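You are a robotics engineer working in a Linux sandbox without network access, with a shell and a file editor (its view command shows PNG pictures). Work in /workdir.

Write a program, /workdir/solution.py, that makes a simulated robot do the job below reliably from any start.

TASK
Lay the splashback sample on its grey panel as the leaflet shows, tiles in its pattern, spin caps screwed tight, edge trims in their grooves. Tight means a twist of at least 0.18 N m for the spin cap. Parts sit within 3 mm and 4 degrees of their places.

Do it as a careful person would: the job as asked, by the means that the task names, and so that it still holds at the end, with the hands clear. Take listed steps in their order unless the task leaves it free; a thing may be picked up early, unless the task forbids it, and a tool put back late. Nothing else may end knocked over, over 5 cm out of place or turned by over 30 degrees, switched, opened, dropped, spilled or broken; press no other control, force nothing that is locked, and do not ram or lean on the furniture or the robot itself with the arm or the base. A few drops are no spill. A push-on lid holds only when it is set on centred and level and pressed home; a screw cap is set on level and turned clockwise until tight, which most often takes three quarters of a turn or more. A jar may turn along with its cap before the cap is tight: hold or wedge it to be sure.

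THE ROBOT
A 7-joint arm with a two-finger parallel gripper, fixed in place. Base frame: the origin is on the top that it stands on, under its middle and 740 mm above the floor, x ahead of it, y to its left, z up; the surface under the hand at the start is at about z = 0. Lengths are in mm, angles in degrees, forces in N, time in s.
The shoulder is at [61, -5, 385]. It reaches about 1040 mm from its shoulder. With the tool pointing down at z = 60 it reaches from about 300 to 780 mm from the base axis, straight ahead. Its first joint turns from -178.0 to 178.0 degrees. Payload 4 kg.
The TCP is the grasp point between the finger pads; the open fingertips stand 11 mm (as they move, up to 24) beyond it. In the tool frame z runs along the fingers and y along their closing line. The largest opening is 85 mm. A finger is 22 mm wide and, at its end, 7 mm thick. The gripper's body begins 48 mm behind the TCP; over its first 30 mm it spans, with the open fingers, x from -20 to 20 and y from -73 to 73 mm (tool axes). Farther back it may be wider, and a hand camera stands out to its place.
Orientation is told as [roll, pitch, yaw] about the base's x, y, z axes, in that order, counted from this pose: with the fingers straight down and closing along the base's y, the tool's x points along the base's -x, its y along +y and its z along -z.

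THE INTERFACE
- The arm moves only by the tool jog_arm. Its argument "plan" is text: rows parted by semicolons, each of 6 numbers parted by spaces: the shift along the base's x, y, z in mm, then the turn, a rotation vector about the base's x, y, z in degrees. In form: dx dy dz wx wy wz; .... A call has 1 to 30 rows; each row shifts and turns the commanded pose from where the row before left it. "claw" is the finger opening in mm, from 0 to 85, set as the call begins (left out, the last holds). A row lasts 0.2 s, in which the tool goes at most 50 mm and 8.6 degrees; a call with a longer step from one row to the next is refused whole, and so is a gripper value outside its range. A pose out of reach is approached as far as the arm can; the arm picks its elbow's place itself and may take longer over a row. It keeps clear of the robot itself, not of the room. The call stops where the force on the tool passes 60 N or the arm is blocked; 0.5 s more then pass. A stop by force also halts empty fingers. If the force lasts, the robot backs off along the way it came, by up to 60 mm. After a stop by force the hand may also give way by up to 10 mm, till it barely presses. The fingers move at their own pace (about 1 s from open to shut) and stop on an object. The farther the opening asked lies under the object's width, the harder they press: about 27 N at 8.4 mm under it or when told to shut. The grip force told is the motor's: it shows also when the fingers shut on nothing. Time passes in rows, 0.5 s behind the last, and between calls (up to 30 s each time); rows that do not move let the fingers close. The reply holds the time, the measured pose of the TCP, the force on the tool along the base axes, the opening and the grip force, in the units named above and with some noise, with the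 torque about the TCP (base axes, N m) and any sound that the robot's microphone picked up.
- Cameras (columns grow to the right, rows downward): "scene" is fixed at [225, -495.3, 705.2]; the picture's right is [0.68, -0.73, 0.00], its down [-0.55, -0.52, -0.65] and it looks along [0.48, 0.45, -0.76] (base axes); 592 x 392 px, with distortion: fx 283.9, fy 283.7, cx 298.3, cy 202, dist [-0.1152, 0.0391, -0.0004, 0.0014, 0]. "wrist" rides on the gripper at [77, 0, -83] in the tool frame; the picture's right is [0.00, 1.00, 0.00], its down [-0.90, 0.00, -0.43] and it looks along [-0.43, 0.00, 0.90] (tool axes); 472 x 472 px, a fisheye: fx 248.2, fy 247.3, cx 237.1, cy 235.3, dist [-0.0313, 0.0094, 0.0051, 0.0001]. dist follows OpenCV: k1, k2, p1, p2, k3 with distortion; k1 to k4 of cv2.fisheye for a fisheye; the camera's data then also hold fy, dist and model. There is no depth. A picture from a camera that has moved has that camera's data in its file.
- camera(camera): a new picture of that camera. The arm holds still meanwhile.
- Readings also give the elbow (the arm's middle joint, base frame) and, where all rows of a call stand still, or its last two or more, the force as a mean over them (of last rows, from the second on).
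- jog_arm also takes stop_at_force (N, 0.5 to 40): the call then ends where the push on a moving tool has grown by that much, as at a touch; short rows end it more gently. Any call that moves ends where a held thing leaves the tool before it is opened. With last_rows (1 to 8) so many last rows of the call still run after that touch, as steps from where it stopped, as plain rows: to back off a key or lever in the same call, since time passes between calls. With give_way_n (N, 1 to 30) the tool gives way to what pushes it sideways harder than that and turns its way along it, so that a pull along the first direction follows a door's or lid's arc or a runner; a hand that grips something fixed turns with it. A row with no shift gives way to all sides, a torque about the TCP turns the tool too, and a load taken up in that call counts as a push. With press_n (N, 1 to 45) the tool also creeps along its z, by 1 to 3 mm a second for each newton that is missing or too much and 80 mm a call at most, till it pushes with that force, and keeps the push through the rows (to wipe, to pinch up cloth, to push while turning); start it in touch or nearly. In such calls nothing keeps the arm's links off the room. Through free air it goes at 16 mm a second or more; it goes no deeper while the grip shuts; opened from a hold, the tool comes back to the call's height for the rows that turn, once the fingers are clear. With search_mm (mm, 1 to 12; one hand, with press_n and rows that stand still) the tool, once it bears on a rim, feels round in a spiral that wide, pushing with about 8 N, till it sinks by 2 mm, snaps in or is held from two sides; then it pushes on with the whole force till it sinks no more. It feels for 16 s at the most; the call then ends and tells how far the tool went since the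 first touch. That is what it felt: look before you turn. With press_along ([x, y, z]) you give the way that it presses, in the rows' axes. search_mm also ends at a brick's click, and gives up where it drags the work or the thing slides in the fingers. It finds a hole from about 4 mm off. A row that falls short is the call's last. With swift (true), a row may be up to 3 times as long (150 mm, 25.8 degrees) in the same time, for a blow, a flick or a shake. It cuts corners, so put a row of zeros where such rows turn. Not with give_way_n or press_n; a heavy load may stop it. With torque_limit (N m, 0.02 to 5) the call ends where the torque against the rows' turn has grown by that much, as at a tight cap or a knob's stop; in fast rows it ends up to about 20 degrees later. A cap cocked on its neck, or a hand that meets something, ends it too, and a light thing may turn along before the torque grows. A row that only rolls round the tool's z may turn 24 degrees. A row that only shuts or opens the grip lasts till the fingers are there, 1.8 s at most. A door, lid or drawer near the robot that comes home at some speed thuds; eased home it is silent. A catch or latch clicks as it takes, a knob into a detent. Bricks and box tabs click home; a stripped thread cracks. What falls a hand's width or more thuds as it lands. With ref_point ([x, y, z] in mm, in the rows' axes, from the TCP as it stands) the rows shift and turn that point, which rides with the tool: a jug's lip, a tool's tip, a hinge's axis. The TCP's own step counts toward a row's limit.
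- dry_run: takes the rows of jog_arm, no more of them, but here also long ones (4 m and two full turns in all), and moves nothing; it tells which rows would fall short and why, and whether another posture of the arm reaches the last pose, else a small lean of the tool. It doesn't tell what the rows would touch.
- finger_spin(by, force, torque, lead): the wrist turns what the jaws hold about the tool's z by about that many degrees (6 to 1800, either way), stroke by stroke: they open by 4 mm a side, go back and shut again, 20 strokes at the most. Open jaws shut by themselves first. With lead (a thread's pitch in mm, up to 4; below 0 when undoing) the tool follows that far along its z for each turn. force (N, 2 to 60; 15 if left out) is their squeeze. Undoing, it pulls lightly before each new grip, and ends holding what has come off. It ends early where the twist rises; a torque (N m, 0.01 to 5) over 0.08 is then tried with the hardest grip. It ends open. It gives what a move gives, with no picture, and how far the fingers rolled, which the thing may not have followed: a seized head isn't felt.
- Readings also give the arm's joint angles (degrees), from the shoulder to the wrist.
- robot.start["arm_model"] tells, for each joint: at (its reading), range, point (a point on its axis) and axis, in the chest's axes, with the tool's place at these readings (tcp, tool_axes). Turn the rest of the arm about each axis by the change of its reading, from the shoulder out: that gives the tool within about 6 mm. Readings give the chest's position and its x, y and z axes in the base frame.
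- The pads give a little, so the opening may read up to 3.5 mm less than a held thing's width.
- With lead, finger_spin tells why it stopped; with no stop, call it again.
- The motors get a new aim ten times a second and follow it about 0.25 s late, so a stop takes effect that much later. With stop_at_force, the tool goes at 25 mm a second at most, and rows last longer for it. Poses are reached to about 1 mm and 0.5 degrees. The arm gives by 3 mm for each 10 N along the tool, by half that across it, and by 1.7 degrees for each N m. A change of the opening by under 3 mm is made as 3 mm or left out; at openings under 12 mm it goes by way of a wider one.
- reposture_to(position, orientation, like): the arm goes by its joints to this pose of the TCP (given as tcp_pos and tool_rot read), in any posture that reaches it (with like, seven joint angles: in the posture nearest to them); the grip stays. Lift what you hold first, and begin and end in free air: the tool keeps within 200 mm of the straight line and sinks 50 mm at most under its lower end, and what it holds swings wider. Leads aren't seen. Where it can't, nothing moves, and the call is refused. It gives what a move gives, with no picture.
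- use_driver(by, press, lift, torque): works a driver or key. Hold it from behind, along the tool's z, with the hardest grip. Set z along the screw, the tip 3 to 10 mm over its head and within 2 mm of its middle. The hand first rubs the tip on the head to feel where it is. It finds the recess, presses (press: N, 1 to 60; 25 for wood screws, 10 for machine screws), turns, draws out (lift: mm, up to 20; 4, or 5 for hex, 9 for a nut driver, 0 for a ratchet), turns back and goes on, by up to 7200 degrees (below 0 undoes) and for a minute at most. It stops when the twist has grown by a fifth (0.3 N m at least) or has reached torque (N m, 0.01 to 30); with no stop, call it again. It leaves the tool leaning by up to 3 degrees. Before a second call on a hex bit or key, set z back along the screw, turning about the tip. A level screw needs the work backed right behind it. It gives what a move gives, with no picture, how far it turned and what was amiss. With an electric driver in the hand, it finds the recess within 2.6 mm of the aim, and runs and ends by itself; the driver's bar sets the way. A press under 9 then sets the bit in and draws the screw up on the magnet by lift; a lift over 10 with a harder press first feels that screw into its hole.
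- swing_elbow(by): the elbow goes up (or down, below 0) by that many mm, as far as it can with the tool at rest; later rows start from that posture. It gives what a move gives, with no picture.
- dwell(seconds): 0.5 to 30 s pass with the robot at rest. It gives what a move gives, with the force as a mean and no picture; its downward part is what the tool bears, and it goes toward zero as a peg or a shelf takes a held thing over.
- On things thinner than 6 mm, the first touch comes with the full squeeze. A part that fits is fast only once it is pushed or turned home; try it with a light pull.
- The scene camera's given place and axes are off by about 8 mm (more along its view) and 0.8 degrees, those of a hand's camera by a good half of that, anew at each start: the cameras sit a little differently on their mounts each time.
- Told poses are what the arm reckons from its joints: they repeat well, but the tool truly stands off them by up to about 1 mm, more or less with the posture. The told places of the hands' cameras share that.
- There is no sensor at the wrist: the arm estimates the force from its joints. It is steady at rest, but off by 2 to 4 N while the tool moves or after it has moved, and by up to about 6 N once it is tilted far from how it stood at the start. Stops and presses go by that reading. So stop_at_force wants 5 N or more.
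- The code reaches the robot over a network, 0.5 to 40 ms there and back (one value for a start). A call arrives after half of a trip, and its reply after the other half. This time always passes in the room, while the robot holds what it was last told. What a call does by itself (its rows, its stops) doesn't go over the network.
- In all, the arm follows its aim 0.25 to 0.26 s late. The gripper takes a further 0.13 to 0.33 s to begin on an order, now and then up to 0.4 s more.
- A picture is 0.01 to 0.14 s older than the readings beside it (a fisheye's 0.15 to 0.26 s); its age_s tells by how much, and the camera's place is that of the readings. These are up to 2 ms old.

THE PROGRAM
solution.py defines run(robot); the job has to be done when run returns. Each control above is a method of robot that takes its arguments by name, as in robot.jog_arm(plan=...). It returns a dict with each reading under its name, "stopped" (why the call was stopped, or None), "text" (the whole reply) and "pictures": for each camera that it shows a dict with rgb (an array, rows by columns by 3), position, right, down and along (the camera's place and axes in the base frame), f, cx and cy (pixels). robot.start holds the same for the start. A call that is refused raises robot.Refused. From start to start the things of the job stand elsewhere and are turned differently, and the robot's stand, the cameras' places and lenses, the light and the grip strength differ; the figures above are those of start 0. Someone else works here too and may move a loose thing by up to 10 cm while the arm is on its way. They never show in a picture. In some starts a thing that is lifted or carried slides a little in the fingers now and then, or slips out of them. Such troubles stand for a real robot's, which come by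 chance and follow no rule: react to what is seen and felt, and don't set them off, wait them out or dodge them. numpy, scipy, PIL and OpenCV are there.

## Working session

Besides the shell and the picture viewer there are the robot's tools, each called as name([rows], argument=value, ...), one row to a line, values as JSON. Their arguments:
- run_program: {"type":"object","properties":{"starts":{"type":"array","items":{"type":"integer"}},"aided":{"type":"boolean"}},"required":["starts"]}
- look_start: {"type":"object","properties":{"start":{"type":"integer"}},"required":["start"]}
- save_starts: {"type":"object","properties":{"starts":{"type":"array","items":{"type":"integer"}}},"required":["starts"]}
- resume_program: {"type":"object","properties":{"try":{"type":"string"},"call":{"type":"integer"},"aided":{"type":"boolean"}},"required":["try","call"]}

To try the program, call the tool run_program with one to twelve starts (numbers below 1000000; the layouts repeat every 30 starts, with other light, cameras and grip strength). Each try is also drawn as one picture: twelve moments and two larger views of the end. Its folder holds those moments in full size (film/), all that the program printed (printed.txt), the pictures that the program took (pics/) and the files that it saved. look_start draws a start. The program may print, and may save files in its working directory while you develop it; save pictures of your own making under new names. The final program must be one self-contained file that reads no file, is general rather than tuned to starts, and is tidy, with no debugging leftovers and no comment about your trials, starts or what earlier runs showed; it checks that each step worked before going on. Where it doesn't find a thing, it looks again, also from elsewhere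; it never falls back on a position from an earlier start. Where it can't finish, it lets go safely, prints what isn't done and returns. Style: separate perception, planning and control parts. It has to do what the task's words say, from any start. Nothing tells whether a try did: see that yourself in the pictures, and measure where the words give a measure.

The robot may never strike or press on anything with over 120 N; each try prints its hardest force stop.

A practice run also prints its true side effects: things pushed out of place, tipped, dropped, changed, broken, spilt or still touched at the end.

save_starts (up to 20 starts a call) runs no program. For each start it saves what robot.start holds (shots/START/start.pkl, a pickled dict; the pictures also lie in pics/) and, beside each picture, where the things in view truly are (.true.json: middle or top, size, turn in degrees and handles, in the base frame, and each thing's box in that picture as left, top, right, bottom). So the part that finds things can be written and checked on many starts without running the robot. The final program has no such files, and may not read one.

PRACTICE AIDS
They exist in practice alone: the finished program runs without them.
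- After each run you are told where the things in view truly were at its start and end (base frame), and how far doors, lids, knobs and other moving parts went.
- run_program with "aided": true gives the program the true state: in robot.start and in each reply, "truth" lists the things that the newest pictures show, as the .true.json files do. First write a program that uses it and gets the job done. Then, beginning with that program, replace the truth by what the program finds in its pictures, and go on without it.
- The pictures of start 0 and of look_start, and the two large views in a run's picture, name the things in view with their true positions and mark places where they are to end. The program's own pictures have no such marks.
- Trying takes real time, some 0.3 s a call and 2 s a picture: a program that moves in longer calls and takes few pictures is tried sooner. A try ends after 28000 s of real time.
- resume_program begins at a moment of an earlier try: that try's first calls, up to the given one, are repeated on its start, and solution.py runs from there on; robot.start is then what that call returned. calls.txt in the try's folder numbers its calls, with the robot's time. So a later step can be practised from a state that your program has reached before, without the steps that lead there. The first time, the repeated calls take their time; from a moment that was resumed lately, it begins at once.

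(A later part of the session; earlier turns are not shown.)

```bash
cd /workdir && cat src/a_head.py src/b_shapes.py
```

```text
"""Lay the splashback sample: posts, three rows of tiles, spin caps, edge trims.

Lengths are in mm, angles in degrees, poses are 4 x 4 matrices in the base frame.
The file has five parts: geometry, perception, planning, control and the job itself.
"""
import collections
import functools
import itertools

import cv2
import numpy as np
from scipy import ndimage
from scipy.optimize import least_squares, linear_sum_assignment
from scipy.spatial.transform import Rotation

# ======================================================================== geometry

X, Y, Z = np.eye(3)
TOOL_DOWN = np.diag([-1.0, 1.0, -1.0])


def unit(v):
    v = np.asarray(v, float)
    return v / (np.linalg.norm(v, axis=-1, keepdims=True) + 1e-12)


def turn(axis, degrees=1.0):
    """Rotation matrix for the rotation vector axis * degrees."""
    return Rotation.from_rotvec(np.asarray(axis, float) * degrees, degrees=True).as_matrix()


def turn_vector(R):
    return Rotation.from_matrix(R).as_rotvec(degrees=True)


def pose(p=(0, 0, 0), R=np.eye(3)):
    T = np.eye(4)
    T[:3, :3], T[:3, 3] = R, p
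    return T


def flat_pose(x, y, z, yaw):
    return pose((x, y, z), turn(Z, yaw))


def inverse(T):
    return pose(-T[:3, :3].T @ T[:3, 3], T[:3, :3].T)


def apply(T, points):
    return np.asarray(points, float) @ T[:3, :3].T + T[:3, 3]


def shifted(T, d):
    """The pose moved along the base axes."""
    return pose(T[:3, 3] + d, T[:3, :3])


def yaw_of(T):
    return np.degrees(np.arctan2(T[1, 0], T[0, 0]))


def tilt_of(T):
    return np.degrees(np.arccos(np.clip(T[2, 2], -1, 1)))


def difference(A, B):
    """Shift and rotation vector, in base axes, that take pose A to pose B."""
    return np.r_[B[:3, 3] - A[:3, 3], turn_vector(B[:3, :3] @ A[:3, :3].T)]


def apart(A, B):
    """Distance and angle between two poses."""
    d = difference(A, B)
    return np.linalg.norm(d[:3]), np.linalg.norm(d[3:])


def between(A, B, share):
    d = difference(A, B) * share
    return pose(A[:3, 3] + d[:3], turn(d[3:]) @ A[:3, :3])


def pointing_down(p, yaw):
    return pose(p, turn(Z, yaw) @ TOOL_DOWN)


def fingertip(gap):
    """How far the fingertips stand beyond the TCP; they swing forward as they shut."""
    return np.sqrt(57.15 ** 2 - (gap / 2 - 5.3) ** 2) - 32.4


class Box:
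    """A box: its pose and half its size."""
    CORNERS = np.array(list(itertools.product((-1, 1), repeat=3)), float)

    def __init__(self, T, half):
        self.T, self.half = T, np.array(half, float)
        reach = np.abs(T[:3, :3]) @ self.half
        self.low, self.high = T[:3, 3] - reach, T[:3, 3] + reach

    @staticmethod
    def span(x, y, z):
        ends = np.array([x, y, z], float)
        return Box(pose(ends.mean(1)), np.abs(ends[:, 1] - ends[:, 0]) / 2)

    @staticmethod
    def bar(a, b, width, thickness):
        """A bar between two points (y, z) of the plane x = 0."""
        d = np.subtract(b, a)
        R = turn(X, -np.degrees(np.arctan2(d[0], d[1])))
        return Box(pose(np.r_[0, np.add(a, b) / 2], R), (width / 2, thickness / 2, np.hypot(*d) / 2 + thickness / 2))

    def moved(self, T):
        return Box(T @ self.T, self.half)

    def grown(self, margin):
        return Box(self.T, self.half + margin)

    def corners(self):
        return apply(self.T, self.CORNERS * self.half)

    def _grid(self, step, bounds):
        ticks = [np.linspace(-1, 1, int(np.ceil(2 * h / step)) + 1) for h in self.half]
        grid = np.stack(np.meshgrid(*ticks), -1).reshape(-1, 3)
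        return apply(self.T, grid[np.sum(np.abs(grid) > 0.999, 1) >= bounds] * self.half)

    def outline(self, step):
        return self._grid(step, 2)

    def surface(self, step):
        return self._grid(step, 1)

    def distance(self, points):
        """Signed distance of the points from the box."""
        d = np.abs((points - self.T[:3, 3]) @ self.T[:3, :3]) - self.half
        return np.linalg.norm(np.maximum(d, 0), axis=-1) + np.minimum(d.max(-1), 0)

    def hides(self, points, eye):
        """Whether the box lies between the eye and each point."""
        local, eye = apply(inverse(self.T), points), apply(inverse(self.T), eye)
        half, ray = self.half - 0.15, eye - local + 1e-9
        a, b = (-half - local) / ray, (half - local) / ray
        return np.maximum(np.minimum(a, b).max(1), 0) < np.minimum(np.maximum(a, b).min(1), 1)


def clearance(points, boxes, enough=30.0):
    """The least distance of the points from the table and the boxes, or `enough` if it is more."""
    least = min(enough, points[:, 2].min())
    low, high = points.min(0), points.max(0)
    for box in boxes:
        margin = max(least, 0)
        if np.all(box.low - margin < high) and np.all(box.high + margin > low):
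            near = points[points[:, 2] < box.high[2] + margin]
            least = min(least, box.distance(near).min(initial=least))
    return least


CAMERA, CAMERA_AXIS = np.array([77.0, 0.0, -83.0]), np.array([-0.43, 0.0, 0.90])     # the hand's camera, in the tool frame


@functools.lru_cache(None)
def hand_boxes(gap):
    """The hand in the tool frame: pads, finger links, body, then the three things fixed to the wrist."""
    tip, y = fingertip(gap), gap / 2
    knuckle = np.array([y + 7.4, tip - 50])
    crank = np.array([65.0 + 3 * (85 - gap) / 85, -92 + 0.27 * (85 - gap)])
    boxes = []
    for s in (1, -1):
        mirror = np.array([s, 1])
        boxes += [Box.span((-11, 11), (s * y, s * (y + 7.3)), (tip - 38, tip)),
                  Box.span((-8, 8), (s * (y + 7), s * (y + 13.5)), (tip - 45, tip - 9)),
                  Box.bar(mirror * knuckle, mirror * (knuckle + [18, -7]), 30, 15),
                  Box.bar(mirror * knuckle, mirror * [12.7, -83], 39, 13),
                  Box.bar(mirror * (knuckle + [18, -7]), mirror * crank, 36, 14)]
    return boxes + [Box.span((-30, 30), (-43, 43), (-100, -68)), Box.span((-39, 39), (-45, 45), (-175, -84)),
                    Box.span((38, 104), (-24, 24), (-122, -72)), Box.span((-60, -38), (-30, 30), (-140, -82)),
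                    Box.span((38, 92), (-48, 48), (-185, -135))]


class Shape:
    """A rigid thing: boxes for its bulk, and points on the edges that a camera can see.

    Each edge point has a direction along the edge, the normals of its two faces, a direction in
    which the picture gets brighter, and one that leads into its first face if that is wide and of
    one colour. The last two are zero where they are not known.
    """

    def __init__(self, name, boxes, step=2.0):
        self.name, self.boxes, self.step = name, boxes, step
        self.hiders, self.bore = boxes, 0.0
        self.edges = np.zeros((0, 6, 3))
        self.rounded = np.zeros(0, bool)
        self.beyond = np.zeros((0, 3))      # points just off its ends, where its colour must stop
        self.ends = self.ridge = None       # of a trim, shapes with just the edges at its ends, and those of a tongue on its top
        self.ups = np.r_[np.eye(3), -np.eye(3)]     # the directions that may point up when it rests on a level floor

    def points(self):
        return np.concatenate([box.surface(5.0) for box in self.boxes])

    def middle(self):
        return (self.points.min(0) + self.points.max(0)) / 2

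    def stands_tall(self, T):
        return np.ptp(self.points @ T[2, :3]) > 90

    def skin(self, T):
        """Points well inside the faces that look up when the thing lies at the pose T."""
        axis = np.argmax(np.abs(T[2, :3]) * (1, 1, 2.5 if self.name == "tile" else 1))
        up, points = np.eye(3)[axis] * np.sign(T[2, axis]), []
        for box in self.boxes:
            inner = Box(box.T, np.maximum(box.half - 2.5, 0.01)).surface(max(4.0, box.half.max() / 6))
            height = inner @ up
            points.append(inner[height > height.max() - 0.1] + 2 * up)
        points = np.concatenate(points)
        return apply(T, points[np.hypot(*points[:, :2].T) >= self.bore])

    def slope(self, T):
        """The angle between the pose T and the nearest one in which the thing can rest on a level floor."""
        return np.degrees(np.arccos(min(np.max(self.ups @ T[2, :3]), 1)))

    def resting_turn(self, T):
        up = T[:3, :3] @ self.ups[np.argmax(self.ups @ T[2, :3])]
        return turn(unit(np.cross(up, Z)), self.slope(T)) @ T[:3, :3]

    def resting(self, R, x, y, floor):
        """The pose in which it is turned by R, with its middle over (x, y) and its lowest point on the floor."""
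        middle = R @ self.middle
        return pose((x - middle[0], y - middle[1], floor - np.min(self.points @ R[2])), R)

    def line(self, a, b, face=Z, other=Z, brighter=(0, 0, 0), inward=(0, 0, 0), rounded=False):
        a, b = np.array(a, float), np.array(b, float)
        count = max(1, int(round(np.linalg.norm(b - a) / self.step)))
        points = a + np.outer((np.arange(count) + 0.5) / count, b - a)
        rest = np.tile([unit(b - a), face, other, brighter, inward], (count, 1, 1))
        self.edges = np.r_[self.edges, np.concatenate([points[:, None], rest], 1)]
        self.rounded = np.r_[self.rounded, np.full(count, rounded)]

    def rectangle(self, x, y, z, dark=False, plain=False):
        """The outline of a flat mark, which may be darker than its surroundings, or wide and of one colour."""
        for s, u, v in zip((-1, 1), x, y):
            self.line((u, y[0], z), (u, y[1], z), brighter=dark * s * X, inward=plain * -s * X)
            self.line((x[0], v, z), (x[1], v, z), brighter=dark * s * Y, inward=plain * -s * Y)

    def box_edges(self, box, keep=lambda middle: True, bevel=0.0):
        """The box's edges; with a bevel, the two faces at an edge each end that much short of it."""
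        for axis, s, t in itertools.product(range(3), (-1, 1), (-1, 1)):
            along, u, v = np.roll(np.eye(3), -axis, 0) * [[1], [s], [t]]
            middle, reach = box.T[:3, 3] + (u + v) * box.half, along * (box.half - bevel)
            for face, other, inward in ((u, u, v), (v, v, u)) if bevel else ((u, v, u),):
                if keep(middle):
                    self.line(middle - bevel * inward - reach, middle - bevel * inward + reach, face, other)

    def visible(self, eye):
        """The edge points that show from the eye, which is given in the thing's frame."""
        sight = unit(eye - self.edges[:, 0])
        a, b = np.sum(sight * self.edges[:, 2], 1), np.sum(sight * self.edges[:, 3], 1)
        edges = self.edges.copy()
        edges[a < 0.25, 5] = 0
        edges = edges[np.where(self.rounded, a * b < 0, np.maximum(a, b) > 0.12)]
        for box in self.hiders:
            edges = edges[~box.hides(edges[:, 0], eye)]
        return edges


# The panel's frame lies in its top face: x along it, y from the worktop edge to the leaflet.
# A part's frame lies in the middle of its underside, with z up and x along its length.
PANEL_TOP, TRAY_TOP, POCKET, POCKET_DEPTH = 24.0, 9.0, 27.2, 5.0
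PITCH = np.array([104.0, 54.0])
POCKETS = [PITCH * (i, j) / 2 for j in (1, -1) for i in (-1, 1)]
SHORT_GROOVES, LONG_GROOVE, GROOVE_WIDTH = [(-161.1, -0.8), (161.1, -0.8)], (0, 85.9), 4.2
POST_HEIGHT, TILE_HEIGHT, CAP_HEIGHT, TRIM_HEIGHT, TONGUE = 43.0, 10.0, 24.8, 25.0, 5.0
BISCUIT = 3.0                       # a tile's sides are bare up to this height
UPSET = pose(Z * (TRIM_HEIGHT + TONGUE), turn(X, 180))      # leaves a trim's bar in place, with the tongue on its other side
SHEET = pose(R=turn(X, 60))         # the leaflet's face, from the middle of its foot


def panel_shape():
    shape = Shape("panel", [Box.span((-175, 175), (-105, 105), (-PANEL_TOP, 0))], 3.0)
    ends = np.array([-0.5, 0.5])
    for x, y in POCKETS:
        shape.rectangle(x + POCKET * ends, y + POCKET * ends, 0, dark=True)
    for x, y in SHORT_GROOVES:
        shape.rectangle(x + GROOVE_WIDTH * ends, y + 136.8 * ends, 0, dark=True)
    shape.rectangle(281.3 * ends, LONG_GROOVE[1] + GROOVE_WIDTH * ends, 0, dark=True)
    shape.rectangle((-55.4, 55.4), (-102.7, -88.2), 0)
    shape.step = 6.0
    shape.rectangle((-175.3, 175.3), (-105, 105.1), 0)
    return shape


def leaflet_shape():
    shape = Shape("leaflet", [], 10.0)
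    shape.rectangle((-214.5, 214.5), (0, 305), 0)
    shape.step = 3.0
    shape.rectangle((45, 161), (13, 82.5), 0, dark=True)
    shape.edges = shape.edges @ SHEET[:3, :3].T
    return shape


def post_shape():
    base, arm, tip, half, neck = Box.span((-13, 13), (-13, 13), (0, 4)), 7.0, 5.6, 1.5, POST_HEIGHT - 2.5
    shape = Shape("post", [base, Box.span((-arm, arm), (-half, half), (4, POST_HEIGHT)),
                           Box.span((-half, half), (-arm, arm), (4, POST_HEIGHT))], 1.2)
    shape.hiders = [base] + [Box(box.T, box.half - np.where(box.half > 2, 1.0, 0)) for box in shape.boxes[1:]]
    shape.ups = unit([Z] + [u - Z * (13 - arm) / (neck - 4) for u in (X, Y, -X, -Y)])
    shape.box_edges(base)
    for u, v in ((X, Y), (Y, X), (-X, Y), (-Y, X)):
        top = Z * POST_HEIGHT
        shape.line(u * tip - v * half + top, u * tip + v * half + top, Z, Z, -u)
        for side in (v, -v):
            shape.line((u + side) * half + top, u * tip + side * half + top, Z, Z, -side)
            shape.line(u * arm + side * half + Z * 4, u * arm + side * half + Z * neck, u, side)
    return shape


def cap_shape():
    shape = Shape("cap", [Box(flat_pose(0, 0, CAP_HEIGHT / 2, yaw), (13.2, 4.6, CAP_HEIGHT / 2)) for yaw in (0, 45, 90, 135)], 3.0)
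    shape.hiders, shape.bore = [], 9.0
    count = 32
    for angle in np.arange(count) * 360 / count:
        out, before, after = (turn(Z, angle + k * 180 / count) @ X for k in (0, -1, 1))
        side = np.cross(Z, out)
        for up, z in ((Z, CAP_HEIGHT), (-Z, 0)):
            shape.line(out * 13.55 - side + Z * z, out * 13.55 + side + Z * z, up, out)
            shape.line(out * 8.4 - side + Z * z, out * 8.4 + side + Z * z, up, up, out)
        shape.line(out * 13.8, out * 13.8 + Z * CAP_HEIGHT, before, after, rounded=True)
    return shape


def tile_shape():
    shape = Shape("tile", [Box.span((-50, 50), (-25, 25), (0, TILE_HEIGHT))], 2.5)
    shape.box_edges(shape.boxes[0], lambda middle: 1 < middle[2] < TILE_HEIGHT - 1, bevel=0.3)
    for out, along in ((X * 49.6, Y * 24.6), (-X * 49.6, Y * 24.6), (Y * 24.6, X * 49.6), (-Y * 24.6, X * 49.6)):
        for z, face, inward in ((TILE_HEIGHT - 0.15, Z, -out), (BISCUIT, out, 0 * out), (0.15, -Z, -out)):
            middle = out + Z * z + unit(out) * 0.3 * (z < TILE_HEIGHT - 1)
            shape.line(middle - along, middle + along, unit(face), unit(out), inward=unit(inward))
    return shape


def trim_shape(name, length, tongue):
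    shape = Shape(name, [Box.span((-length / 2, length / 2), (-6, 6), (TONGUE, TRIM_HEIGHT)),
                         Box.span((-tongue / 2, tongue / 2), (-1.5, 1.5), (0, TONGUE))], 2.5)
    shape.box_edges(shape.boxes[0], bevel=0.35)
    shape.box_edges(shape.boxes[1], lambda middle: middle[2] < TONGUE - 1)
    shape.beyond = np.array([(s * (length / 2 + d), 0, 20) for s in (-1, 1) for d in (7, 12, 17)])
    shape.ends = Shape("ends", shape.boxes, 0.7)
    shape.ends.box_edges(shape.boxes[0], bevel=0.35)
    edges = shape.ends.edges[np.abs(shape.ends.edges[:, 0, 0]) > length / 2 - 5]
    shape.ends.edges, shape.ends.rounded = edges, np.zeros(len(edges), bool)
    shape.ridge = Shape("ridge", [], 2.5)
    for y in (-1.5, 1.5):
        shape.ridge.line((-tongue / 2, y, TRIM_HEIGHT + TONGUE), (tongue / 2, y, TRIM_HEIGHT + TONGUE))
    return shape


def tray_shape(racks):
    shape = Shape("tray", [Box.span((-114.5, 114.5), (-167.5, 167.5), (0, TRAY_TOP))], 4.0)
    shape.box_edges(shape.boxes[0], lambda middle: middle[2] > TRAY_TOP - 1)
    for x, y in racks:      # two rails, and between them the level at which a trim's tongue hangs
        shape.boxes += [Box.span((x - 7.5, x + 7.5), y, (TRAY_TOP, TRAY_TOP + 6)), Box.span((x - 2, x + 2), y, (TRAY_TOP, TRAY_TOP + 1))]
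    return shape


PANEL, LEAFLET, POST, CAP, TILE = panel_shape(), leaflet_shape(), post_shape(), cap_shape(), tile_shape()
SHORT_TRIM, LONG_TRIM = trim_shape("short trim", 156, 136), trim_shape("long trim", 300, 280)
TILE_TRAY, PARTS_TRAY = tray_shape([]), tray_shape([(7, (-10, 110)), (52, (-110, 10)), (97, (-130, 130))])
```

```bash
cd /workdir && cat src/c_cam.py src/d_fit.py src/e_find.py
```

```text
# ====================================================================== perception

PAINTS = {"grey": (-0.01, 0.01), "cream": (0.03, -0.085), "wood": (0.10, -0.17), "brown": (0.12, -0.07),
          "blue": (-0.33, 0.33), "green": (-0.45, -0.16), "red": (0.70, -0.30)}     # chroma against the grey panel
BARE = (0.09, -0.11)                                                                # that of a tile's back


def chroma(tone):
    """Log red and log blue over green."""
    return tone[..., [0, 2]] - tone[..., [1]]


GAMMA = 2.2         # the lens blurs the light itself, so edges are placed without bias only in grey levels to this power


class Optics:
    """What is learnt about the hand's camera: its error on its bracket, and the chroma that it gives to grey."""

    def __init__(self):
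        self.mount, self.grey = np.eye(4), np.zeros(2)


class View:
    """A picture of the hand's fisheye camera."""

    def __init__(self, picture, tool, gap, optics):
        u, _, v = np.linalg.svd(np.array([picture["right"], picture["down"], picture["along"]], float).T)
        self.told, self.tool, self.gap, self.optics = pose(picture["position"], u @ v), tool, gap, optics
        self.focal = np.array([picture["f"], picture["fy"]])
        self.centre = np.array([picture["cx"], picture["cy"]])
        self.lens = np.r_[np.array(picture["dist"], float)[::-1], 1.0]
        self.rgb = np.asarray(picture["rgb"], np.float32)
        self.light = cv2.GaussianBlur(self.rgb ** GAMMA, (0, 0), 0.6) + 22 ** GAMMA
        self.tone = np.log(cv2.GaussianBlur(self.rgb, (0, 0), 0.6) + 12)
        self.clear = self._clear_pixels()
        self.grain = self._grain()

    @property
    def pose(self):
        return self.told @ self.optics.mount

    def pixels(self, local):
        """Pixels of points given in the camera's frame."""
        r = np.hypot(local[..., 0], local[..., 1]) + 1e-9
        angle = np.minimum(np.arctan2(r, local[..., 2]), 1.5)
        return local[..., :2] * (angle * np.polyval(self.lens, angle ** 2) / r)[..., None] * self.focal + self.centre

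    def project(self, points):
        return self.pixels(apply(inverse(self.pose), points))

    def rays(self, pixels):
        m = (np.asarray(pixels, float) - self.centre) / self.focal
        angle = bent = np.linalg.norm(m, axis=-1) + 1e-9
        for _ in range(6):
            angle = bent / np.polyval(self.lens, angle ** 2)
        return np.concatenate([m * (np.sin(angle) / bent)[..., None], np.cos(angle)[..., None]], -1) @ self.pose[:3, :3].T

    def shows(self, points):
        """For each point, whether it is in the picture and not behind the hand."""
        return sample(self.clear, self.project(points)) > 0.99

    def paints(self):
        """For each paint a mask of the pixels whose colour is nearest to it."""
        tone = cv2.GaussianBlur(self.tone, (0, 0), 0.9)
        colour = chroma(tone) - self.optics.grey
        nearest = np.linalg.norm(colour[:, :, None] - list(PAINTS.values()), axis=3).argmin(2)
        masks = {paint: np.float32(nearest == k) * self.clear for k, paint in enumerate(PAINTS)}
        usual = np.median(tone[self.clear > 0, 1])
        masks["grey"] *= tone[..., 1] > usual - 0.6
        masks["cream"] *= tone[..., 1] > usual - 0.25
        masks["bare"] = (np.linalg.norm(cv2.GaussianBlur(colour, (0, 0), 1.5) - BARE, axis=2) < 0.033) * (tone[..., 1] > usual - 0.3) * self.clear
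        return masks

    def ground(self, pixels, height):
        """Where the rays through the pixels meet the level plane at that height."""
        rays, eye = self.rays(pixels), self.pose[:3, 3]
        return eye + rays * ((height - eye[2]) / np.minimum(rays[..., 2], -0.05))[..., None]

    def _grain(self):
        """The direction of the edges, as a vector of twice its angle, with a length near 1 on a clear edge."""
        grey = self.tone.mean(2, keepdims=True)
        layers = np.dstack([grey, 1.7 * cv2.GaussianBlur(self.tone - grey, (0, 0), 0.8)])
        dx, dy = (cv2.Sobel(layers, -1, *d, scale=1 / 8) for d in ((1, 0), (0, 1)))
        moments = cv2.GaussianBlur(np.dstack([(dy * dy - dx * dx).sum(2), -2 * (dx * dy).sum(2), (dx * dx + dy * dy).sum(2)]), (0, 0), 1.0)
        return moments[..., :2] / (moments[..., 2:] + 0.035 ** 2) * self.clear[..., None]

    def _clear_pixels(self):
        """1 where the picture shows the room, 0 on the hand itself and outside the lens's circle."""
        clear = np.zeros(self.rgb.shape[:2], np.uint8)
        cv2.circle(clear, tuple(int(c) for c in self.centre), 254, 1, -1)
        to_camera = inverse(self.pose) @ self.tool
        for box in hand_boxes(self.gap)[:-3]:
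            outline = self.pixels(apply(to_camera, box.outline(4.0)))
            cv2.fillConvexPoly(clear, cv2.convexHull(np.round(outline).astype(np.int32)), 0)
        return cv2.erode(clear, np.ones((5, 5), np.uint8), borderValue=0).astype(np.float32)


def sample(image, pixels):
    """The image's values at the pixels (any shape ending in 2); 0 outside."""
    flat = np.asarray(pixels, np.float32).reshape(-1, 2)
    spare = -len(flat) % 512
    grid = np.r_[flat, np.zeros((spare, 2), np.float32)].reshape(-1, 512, 2)
    values = cv2.remap(image, grid, None, cv2.INTER_LINEAR).reshape(len(flat) + spare, -1)[:len(flat)]
    return values.reshape(pixels.shape[:-1] + image.shape[2:])


class Matches:
    """For one picture: where the edges of a shape were found, near where they were expected."""

    def __init__(self, view, shape, relative, reach, hiders=()):
        eye = inverse(relative)[:3, 3]
        edges = shape.visible(eye)
        for box in hiders:
            edges = edges[~box.hides(edges[:, 0], eye)]
        at, ahead, *sides = (view.pixels(apply(relative, edges[:, 0] + 0.2 * d)) for d in (0, edges[:, 1], edges[:, 4], edges[:, 5]))
        normal = unit(ahead - at) @ [[0, 1], [-1, 0]]
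        offsets = np.arange(-reach - 1, reach + 1.01, 0.5)
        keep = sample(view.clear, at[:, None] + normal[:, None] * np.array([-1.5, 1.5])[:, None]).min(1, initial=1) > 0.99 \
            if len(edges) else np.zeros(0, bool)
        self.view, self.points, self.normal, at = view, edges[keep, 0], normal[keep], at[keep]
        self.weight = self.found = self.strength = np.zeros(len(at))
        if not len(at):
            return
        along = self.normal @ [[0, 1], [-1, 0]]
        line = at[:, None] + self.normal[:, None] * offsets[:, None]
        profile = sum(sample(view.light, line + k * along[:, None]) for k in (-1, 0, 1))
        slope = (profile[:, 2:] - profile[:, :-2]) / (GAMMA * profile.mean(1, keepdims=True))
        grey = slope.mean(2)
        contrast = np.sqrt(grey ** 2 + 3 * np.sum((slope - grey[..., None]) ** 2, 2))
        brighter, inward = (np.sign(np.round(np.sum((side[keep] - at) * self.normal, 1), 6))[:, None] for side in sides)
        contrast *= grey * brighter >= 0
        left, mid, right = contrast[:, :-2], contrast[:, 1:-1], contrast[:, 2:]
        nearness = np.exp(-(offsets[2:-2] / reach) ** 2)
        face = sample(view.tone, at + self.normal * inward * (reach + 4))
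        inside = sample(view.tone, line[:, 2:-2] + (self.normal * inward)[:, None] * 2.2)
        alike = np.exp(-np.sum((inside - face[:, None]) ** 2, 2) * np.abs(inward) / 0.3 ** 2)
        merit = np.sqrt(mid) * nearness * alike * ((mid >= left) & (mid >= right) & (mid > 0.018) & (alike > 0.2))
        pick = np.arange(len(at)), merit.argmax(1)
        a, b, c = left[pick], mid[pick], right[pick]
        self.found = np.sum(at * self.normal, 1) + offsets[2:-2][pick[1]] + 0.25 * (a - c) / (a - 2 * b + c - 1e-9)
        self.strength = b * (merit[pick] > 0)
        self.weight = np.minimum(self.strength / 0.08, 1)

    def errors(self, relative):
        """How far, in pixels, each edge point lies off its match for this pose in the camera's frame."""
        return np.sum(self.view.pixels(apply(relative, self.points)) * self.normal, 1) - self.found


def adjust(shape, views, relatives, stiffness, reaches, hiders=()):
    """Find the numbers x for which the shape, at the camera-frame poses relatives(x), lies on its edges.

    `stiffness` holds each number near 0. Returns x, and the share of the edges that was found.
    """
    x, steps = np.zeros(len(stiffness)), np.eye(len(stiffness)) * 0.05
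    for reach in reaches:
        matches = [Matches(view, shape, T, reach, hiders) for view, T in zip(views, relatives(x))]
        weight = np.concatenate([m.weight for m in matches] + [[]])
        if np.count_nonzero(weight) < 8:
            return x, 0.0

        def errors(x):
            return np.concatenate([m.errors(T) for m, T in zip(matches, relatives(x))])

        error = errors(x)
        J = np.stack([errors(x + step) - error for step in steps], 1) / 0.05
        for _ in range(4):
            w = weight / (1 + (error / (0.15 + 0.15 * reach)) ** 2)
            step = -np.linalg.solve(J.T @ (J * w[:, None]) + np.diag(np.add(stiffness, 0.05)), J.T @ (w * error) + stiffness * x)
            x, error = x + step, error + J @ step
    return x, float(np.sum(weight * np.exp(-(error / 0.8) ** 2)) / (len(weight) + 15))


def nudged(T, x):
    """The pose shifted by x[:3] and turned about its own origin by x[3:], in base axes."""
    return pose(T[:3, 3] + x[:3], turn(x[3:6]) @ T[:3, :3])


ANY_WAY, SLIDING, RISING = np.eye(6), np.eye(6)[[0, 1, 5]], np.eye(6)[[0, 1, 2, 5]]
SURE = 0.30        # the score from which a fit counts as the thing


def fit(shape, T, views, free=ANY_WAY, reaches=(5, 3, 2, 1.5), stiffness=0.02, hiders=()):
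    """The pose near T that matches the pictures best, moved only along the rows of `free`, and its score."""
    cameras = [inverse(view.pose) for view in views]
    local = [box.moved(inverse(T)) for box in hiders]

    def relatives(x):
        moved = nudged(T, x @ free)
        return [camera @ moved for camera in cameras]

    x, score = adjust(shape, views, relatives, stiffness * np.ones(len(free)), reaches, local)
    return nudged(T, x @ free), score


def lattice(*ranges):
    return np.array(list(itertools.product(*ranges)), float)


def painted(shape, T, shifts, views, paint):
    """For each shift, the share of the shape's upper faces that shows the paint, less what shows it beyond its ends."""
    def share(points):
        pixels = [view.project(points + shifts[:, None]) for view in views]
        return sum(sample(view.paints[paint], at).sum(1) for view, at in zip(views, pixels)) \
            / (1 + sum(sample(view.clear, at).sum(1) for view, at in zip(views, pixels)))

    return share(shape.skin(T)) - (0.3 * share(apply(T, shape.beyond)) if len(shape.beyond) else 0)


def search(shape, poses, shifts, views, keep=3, paint=None, points=60):
    """The few best of the given poses, each moved by the shift that lays its edges on those of the pictures."""
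    results = []
    for T in poses:
        colour = painted(shape, T, shifts, views, paint) if paint else np.zeros(len(shifts))
        likely = colour >= colour.max() - 0.25
        total, seen = np.zeros(np.sum(likely)), 0.1 * points * len(views)
        for view in views:
            edges = shape.visible(apply(inverse(T), view.pose[:3, 3]))
            edges = edges[::len(edges) // points + 1]
            if len(edges):
                at = apply(T, edges[:, 0])
                dx, dy = unit(view.project(apply(T, edges[:, 0] + 0.2 * edges[:, 1])) - view.project(at)).T
                pixels = view.project(at + shifts[likely, None])
                total = total + np.einsum("snk,nk->s", sample(view.grain, pixels), np.c_[dx * dx - dy * dy, 2 * dx * dy])
                seen = seen + sample(view.clear, pixels).sum(1)
        merit = total / seen + 0.7 * colour[likely]
        results.append((merit.max(), shifted(T, shifts[likely][merit.argmax()])))
    return [T for _, T in sorted(results, key=lambda result: -result[0])[:keep]]


def facing(views, point, count):
    """The nearest few pictures that show the point."""
    around = point + lattice((-12, 12), (-12, 12), [0])
    return sorted((view for view in views if view.shows(around).all()), key=lambda view: np.linalg.norm(view.pose[:3, 3] - point))[:count]


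def best_fit(shape, guesses, views, **options):
    return max((fit(shape, T, views, **options) for T in guesses), key=lambda result: result[1], default=(None, 0.0))


def blobs(mask, least):
    """The pixels (column, row) of each patch of the mask that has at least so many."""
    labels, _ = ndimage.label(mask)
    found = [np.argwhere(labels[box] == n + 1)[:, ::-1] + (box[1].start, box[0].start)
             for n, box in enumerate(ndimage.find_objects(labels)) if labels[box].size >= least]
    return [pixels.astype(float) for pixels in found if len(pixels) >= least]


def main_axis(points):
    """Middle, heading and spreads (along, across) of points on a level plane."""
    spread, axes = np.linalg.eigh(np.cov(points[:, :2].T))
    return points.mean(0), np.degrees(np.arctan2(axes[1, 1], axes[0, 1])), np.sqrt(12 * np.abs(spread[::-1]))


def find_panel(views):
    """The panel's pose and its score, starting from the yellow label on its near edge."""
    guesses = []
    for view in views:
        r, g, b = np.moveaxis(cv2.GaussianBlur(view.tone, (0, 0), 1.0), 2, 0)
        yellow = np.minimum(r, g + 0.15) - b
        stands_out = yellow - cv2.morphologyEx(yellow, cv2.MORPH_OPEN, np.ones((41, 41), np.uint8))
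        for pixels in blobs(cv2.dilate(np.uint8((stands_out > 0.3) & (yellow > 0.5)), np.ones((3, 3))) * view.clear, 60):
            middle, heading, (length, width) = main_axis(view.ground(pixels, PANEL_TOP))
            if 50 < length < 160 and width < 35 and np.hypot(*middle[:2]) < 800:
                poses = [flat_pose(*middle, heading + turned) @ pose((0, 95, 0)) for turned in (-3, 0, 3, 177, 180, 183)]
                shifts = lattice(range(-24, 25, 4), (-4, 0, 4), [0]) @ turn(Z, heading).T
                guesses += search(PANEL, poses, shifts, [view], keep=1)
    T, score = best_fit(PANEL, guesses, views, free=RISING, reaches=(9, 6, 4, 3, 2))
    return (T if T is None else shifted(T, Z * (PANEL_TOP - T[2, 3]))), score


def calibrate(views, panel):
    """Work out the camera's error on its bracket from pictures of the panel; returns the panel's pose and a score."""
    optics, shifts = views[0].optics, lattice(range(-16, 17, 2), range(-16, 17, 2), [0])
    poses = [panel @ flat_pose(0, 0, z, yaw) for z in range(-12, 13, 4) for yaw in (-1.5, 0, 1.5)]
    fits = [(view, *best_fit(PANEL, search(PANEL, poses, shifts, [view], 2, points=150), [view])) for view in views]
    seen = [(view, inverse(view.pose) @ T) for view, T, score in fits if score > SURE]
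    if not seen:
        return panel, 0.0

    def misfit(x):
        errors = [difference(view.told @ nudged(np.eye(4), x) @ T, nudged(panel, x[6:] @ SLIDING)) for view, T in seen]
        return np.r_[np.ravel(errors * np.array([1, 1, 1, 2, 2, 2])), x[:6] / [4, 4, 8, 0.5, 0.5, 0.5]]

    def relatives(x):
        return [inverse(view.told @ nudged(mount, x)) @ nudged(panel, x[6:] @ SLIDING) for view, _ in seen]

    x = least_squares(misfit, np.zeros(9), loss="soft_l1").x
    mount, panel = nudged(np.eye(4), x), nudged(panel, x[6:] @ SLIDING)
    x, score = adjust(PANEL, [view for view, _ in seen], relatives, np.r_[0.2, 0.2, 0.05, 5, 5, 5, 0, 0, 0], (4, 3, 2, 1.5))
    optics.mount = nudged(mount, x)
    return nudged(panel, x[6:] @ SLIDING), score


def find_leaflet(views, panel):
    """The pose of the leaflet's foot, which stands somewhere behind the panel, and its score."""
    poses = [panel @ flat_pose(0, 0, -PANEL_TOP, yaw) for yaw in range(-20, 21, 2)]
    shifts = lattice(range(-140, 141, 5), range(100, 281, 4), [0]) @ panel[:3, :3].T
    return best_fit(LEAFLET, search(LEAFLET, poses, shifts, views, keep=4), views, free=SLIDING)


def find_tray(shape, views, leaflet, side):
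    """The pose of the tray on that side (-1 is left) of the leaflet, and its score."""
    poses = [leaflet @ flat_pose(340 * side, -120, 0, yaw) for yaw in range(-12, 13)]
    shifts = lattice(range(-72, 73, 4), range(-72, 73, 4), [0]) @ leaflet[:3, :3].T
    views = facing(views, poses[0][:3, 3], 4)
    return best_fit(shape, search(shape, poses, shifts, views), views, free=SLIDING)


COLOURS = ("blue", "green", "cream")
PRINTED_CHROMA = np.array([[-0.30, 0.30], [-0.40, -0.17], [0.05, -0.13]])     # against the paper


def shade(views, points):
    """The median tone at the points, over all pictures that show them."""
    tones = np.concatenate([sample(view.tone, view.project(points))[view.shows(points)] for view in views])
    return np.median(tones, 0) if len(tones) else None


def read_pattern(views, leaflet):
    """The colour that the leaflet's view from above gives each tile, by (column, row); None if it is unclear."""
    patch, cells = lattice((-8, -4, 0, 4, 8), (-3, 0, 3), [0]), list(itertools.product((-1, 0, 1), repeat=2))
    paper = shade(views, apply(leaflet @ SHEET, patch + (26, 45, 0)))
    tones = [shade(views, apply(leaflet @ SHEET, patch + (103 + 34.5 * i, 48 + 17.9 * j, 0))) for i, j in cells]
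    if paper is None or any(tone is None for tone in tones):
        return None
    misfit = np.linalg.norm(chroma(np.array(tones) - paper)[:, None] - PRINTED_CHROMA, axis=2)
    chosen = linear_sum_assignment(np.repeat(misfit, 3, 1))[1] // 3
    return {cell: COLOURS[k] for cell, k in zip(cells, chosen)} if np.sum(chosen != misfit.argmin(1)) == 0 else None
```

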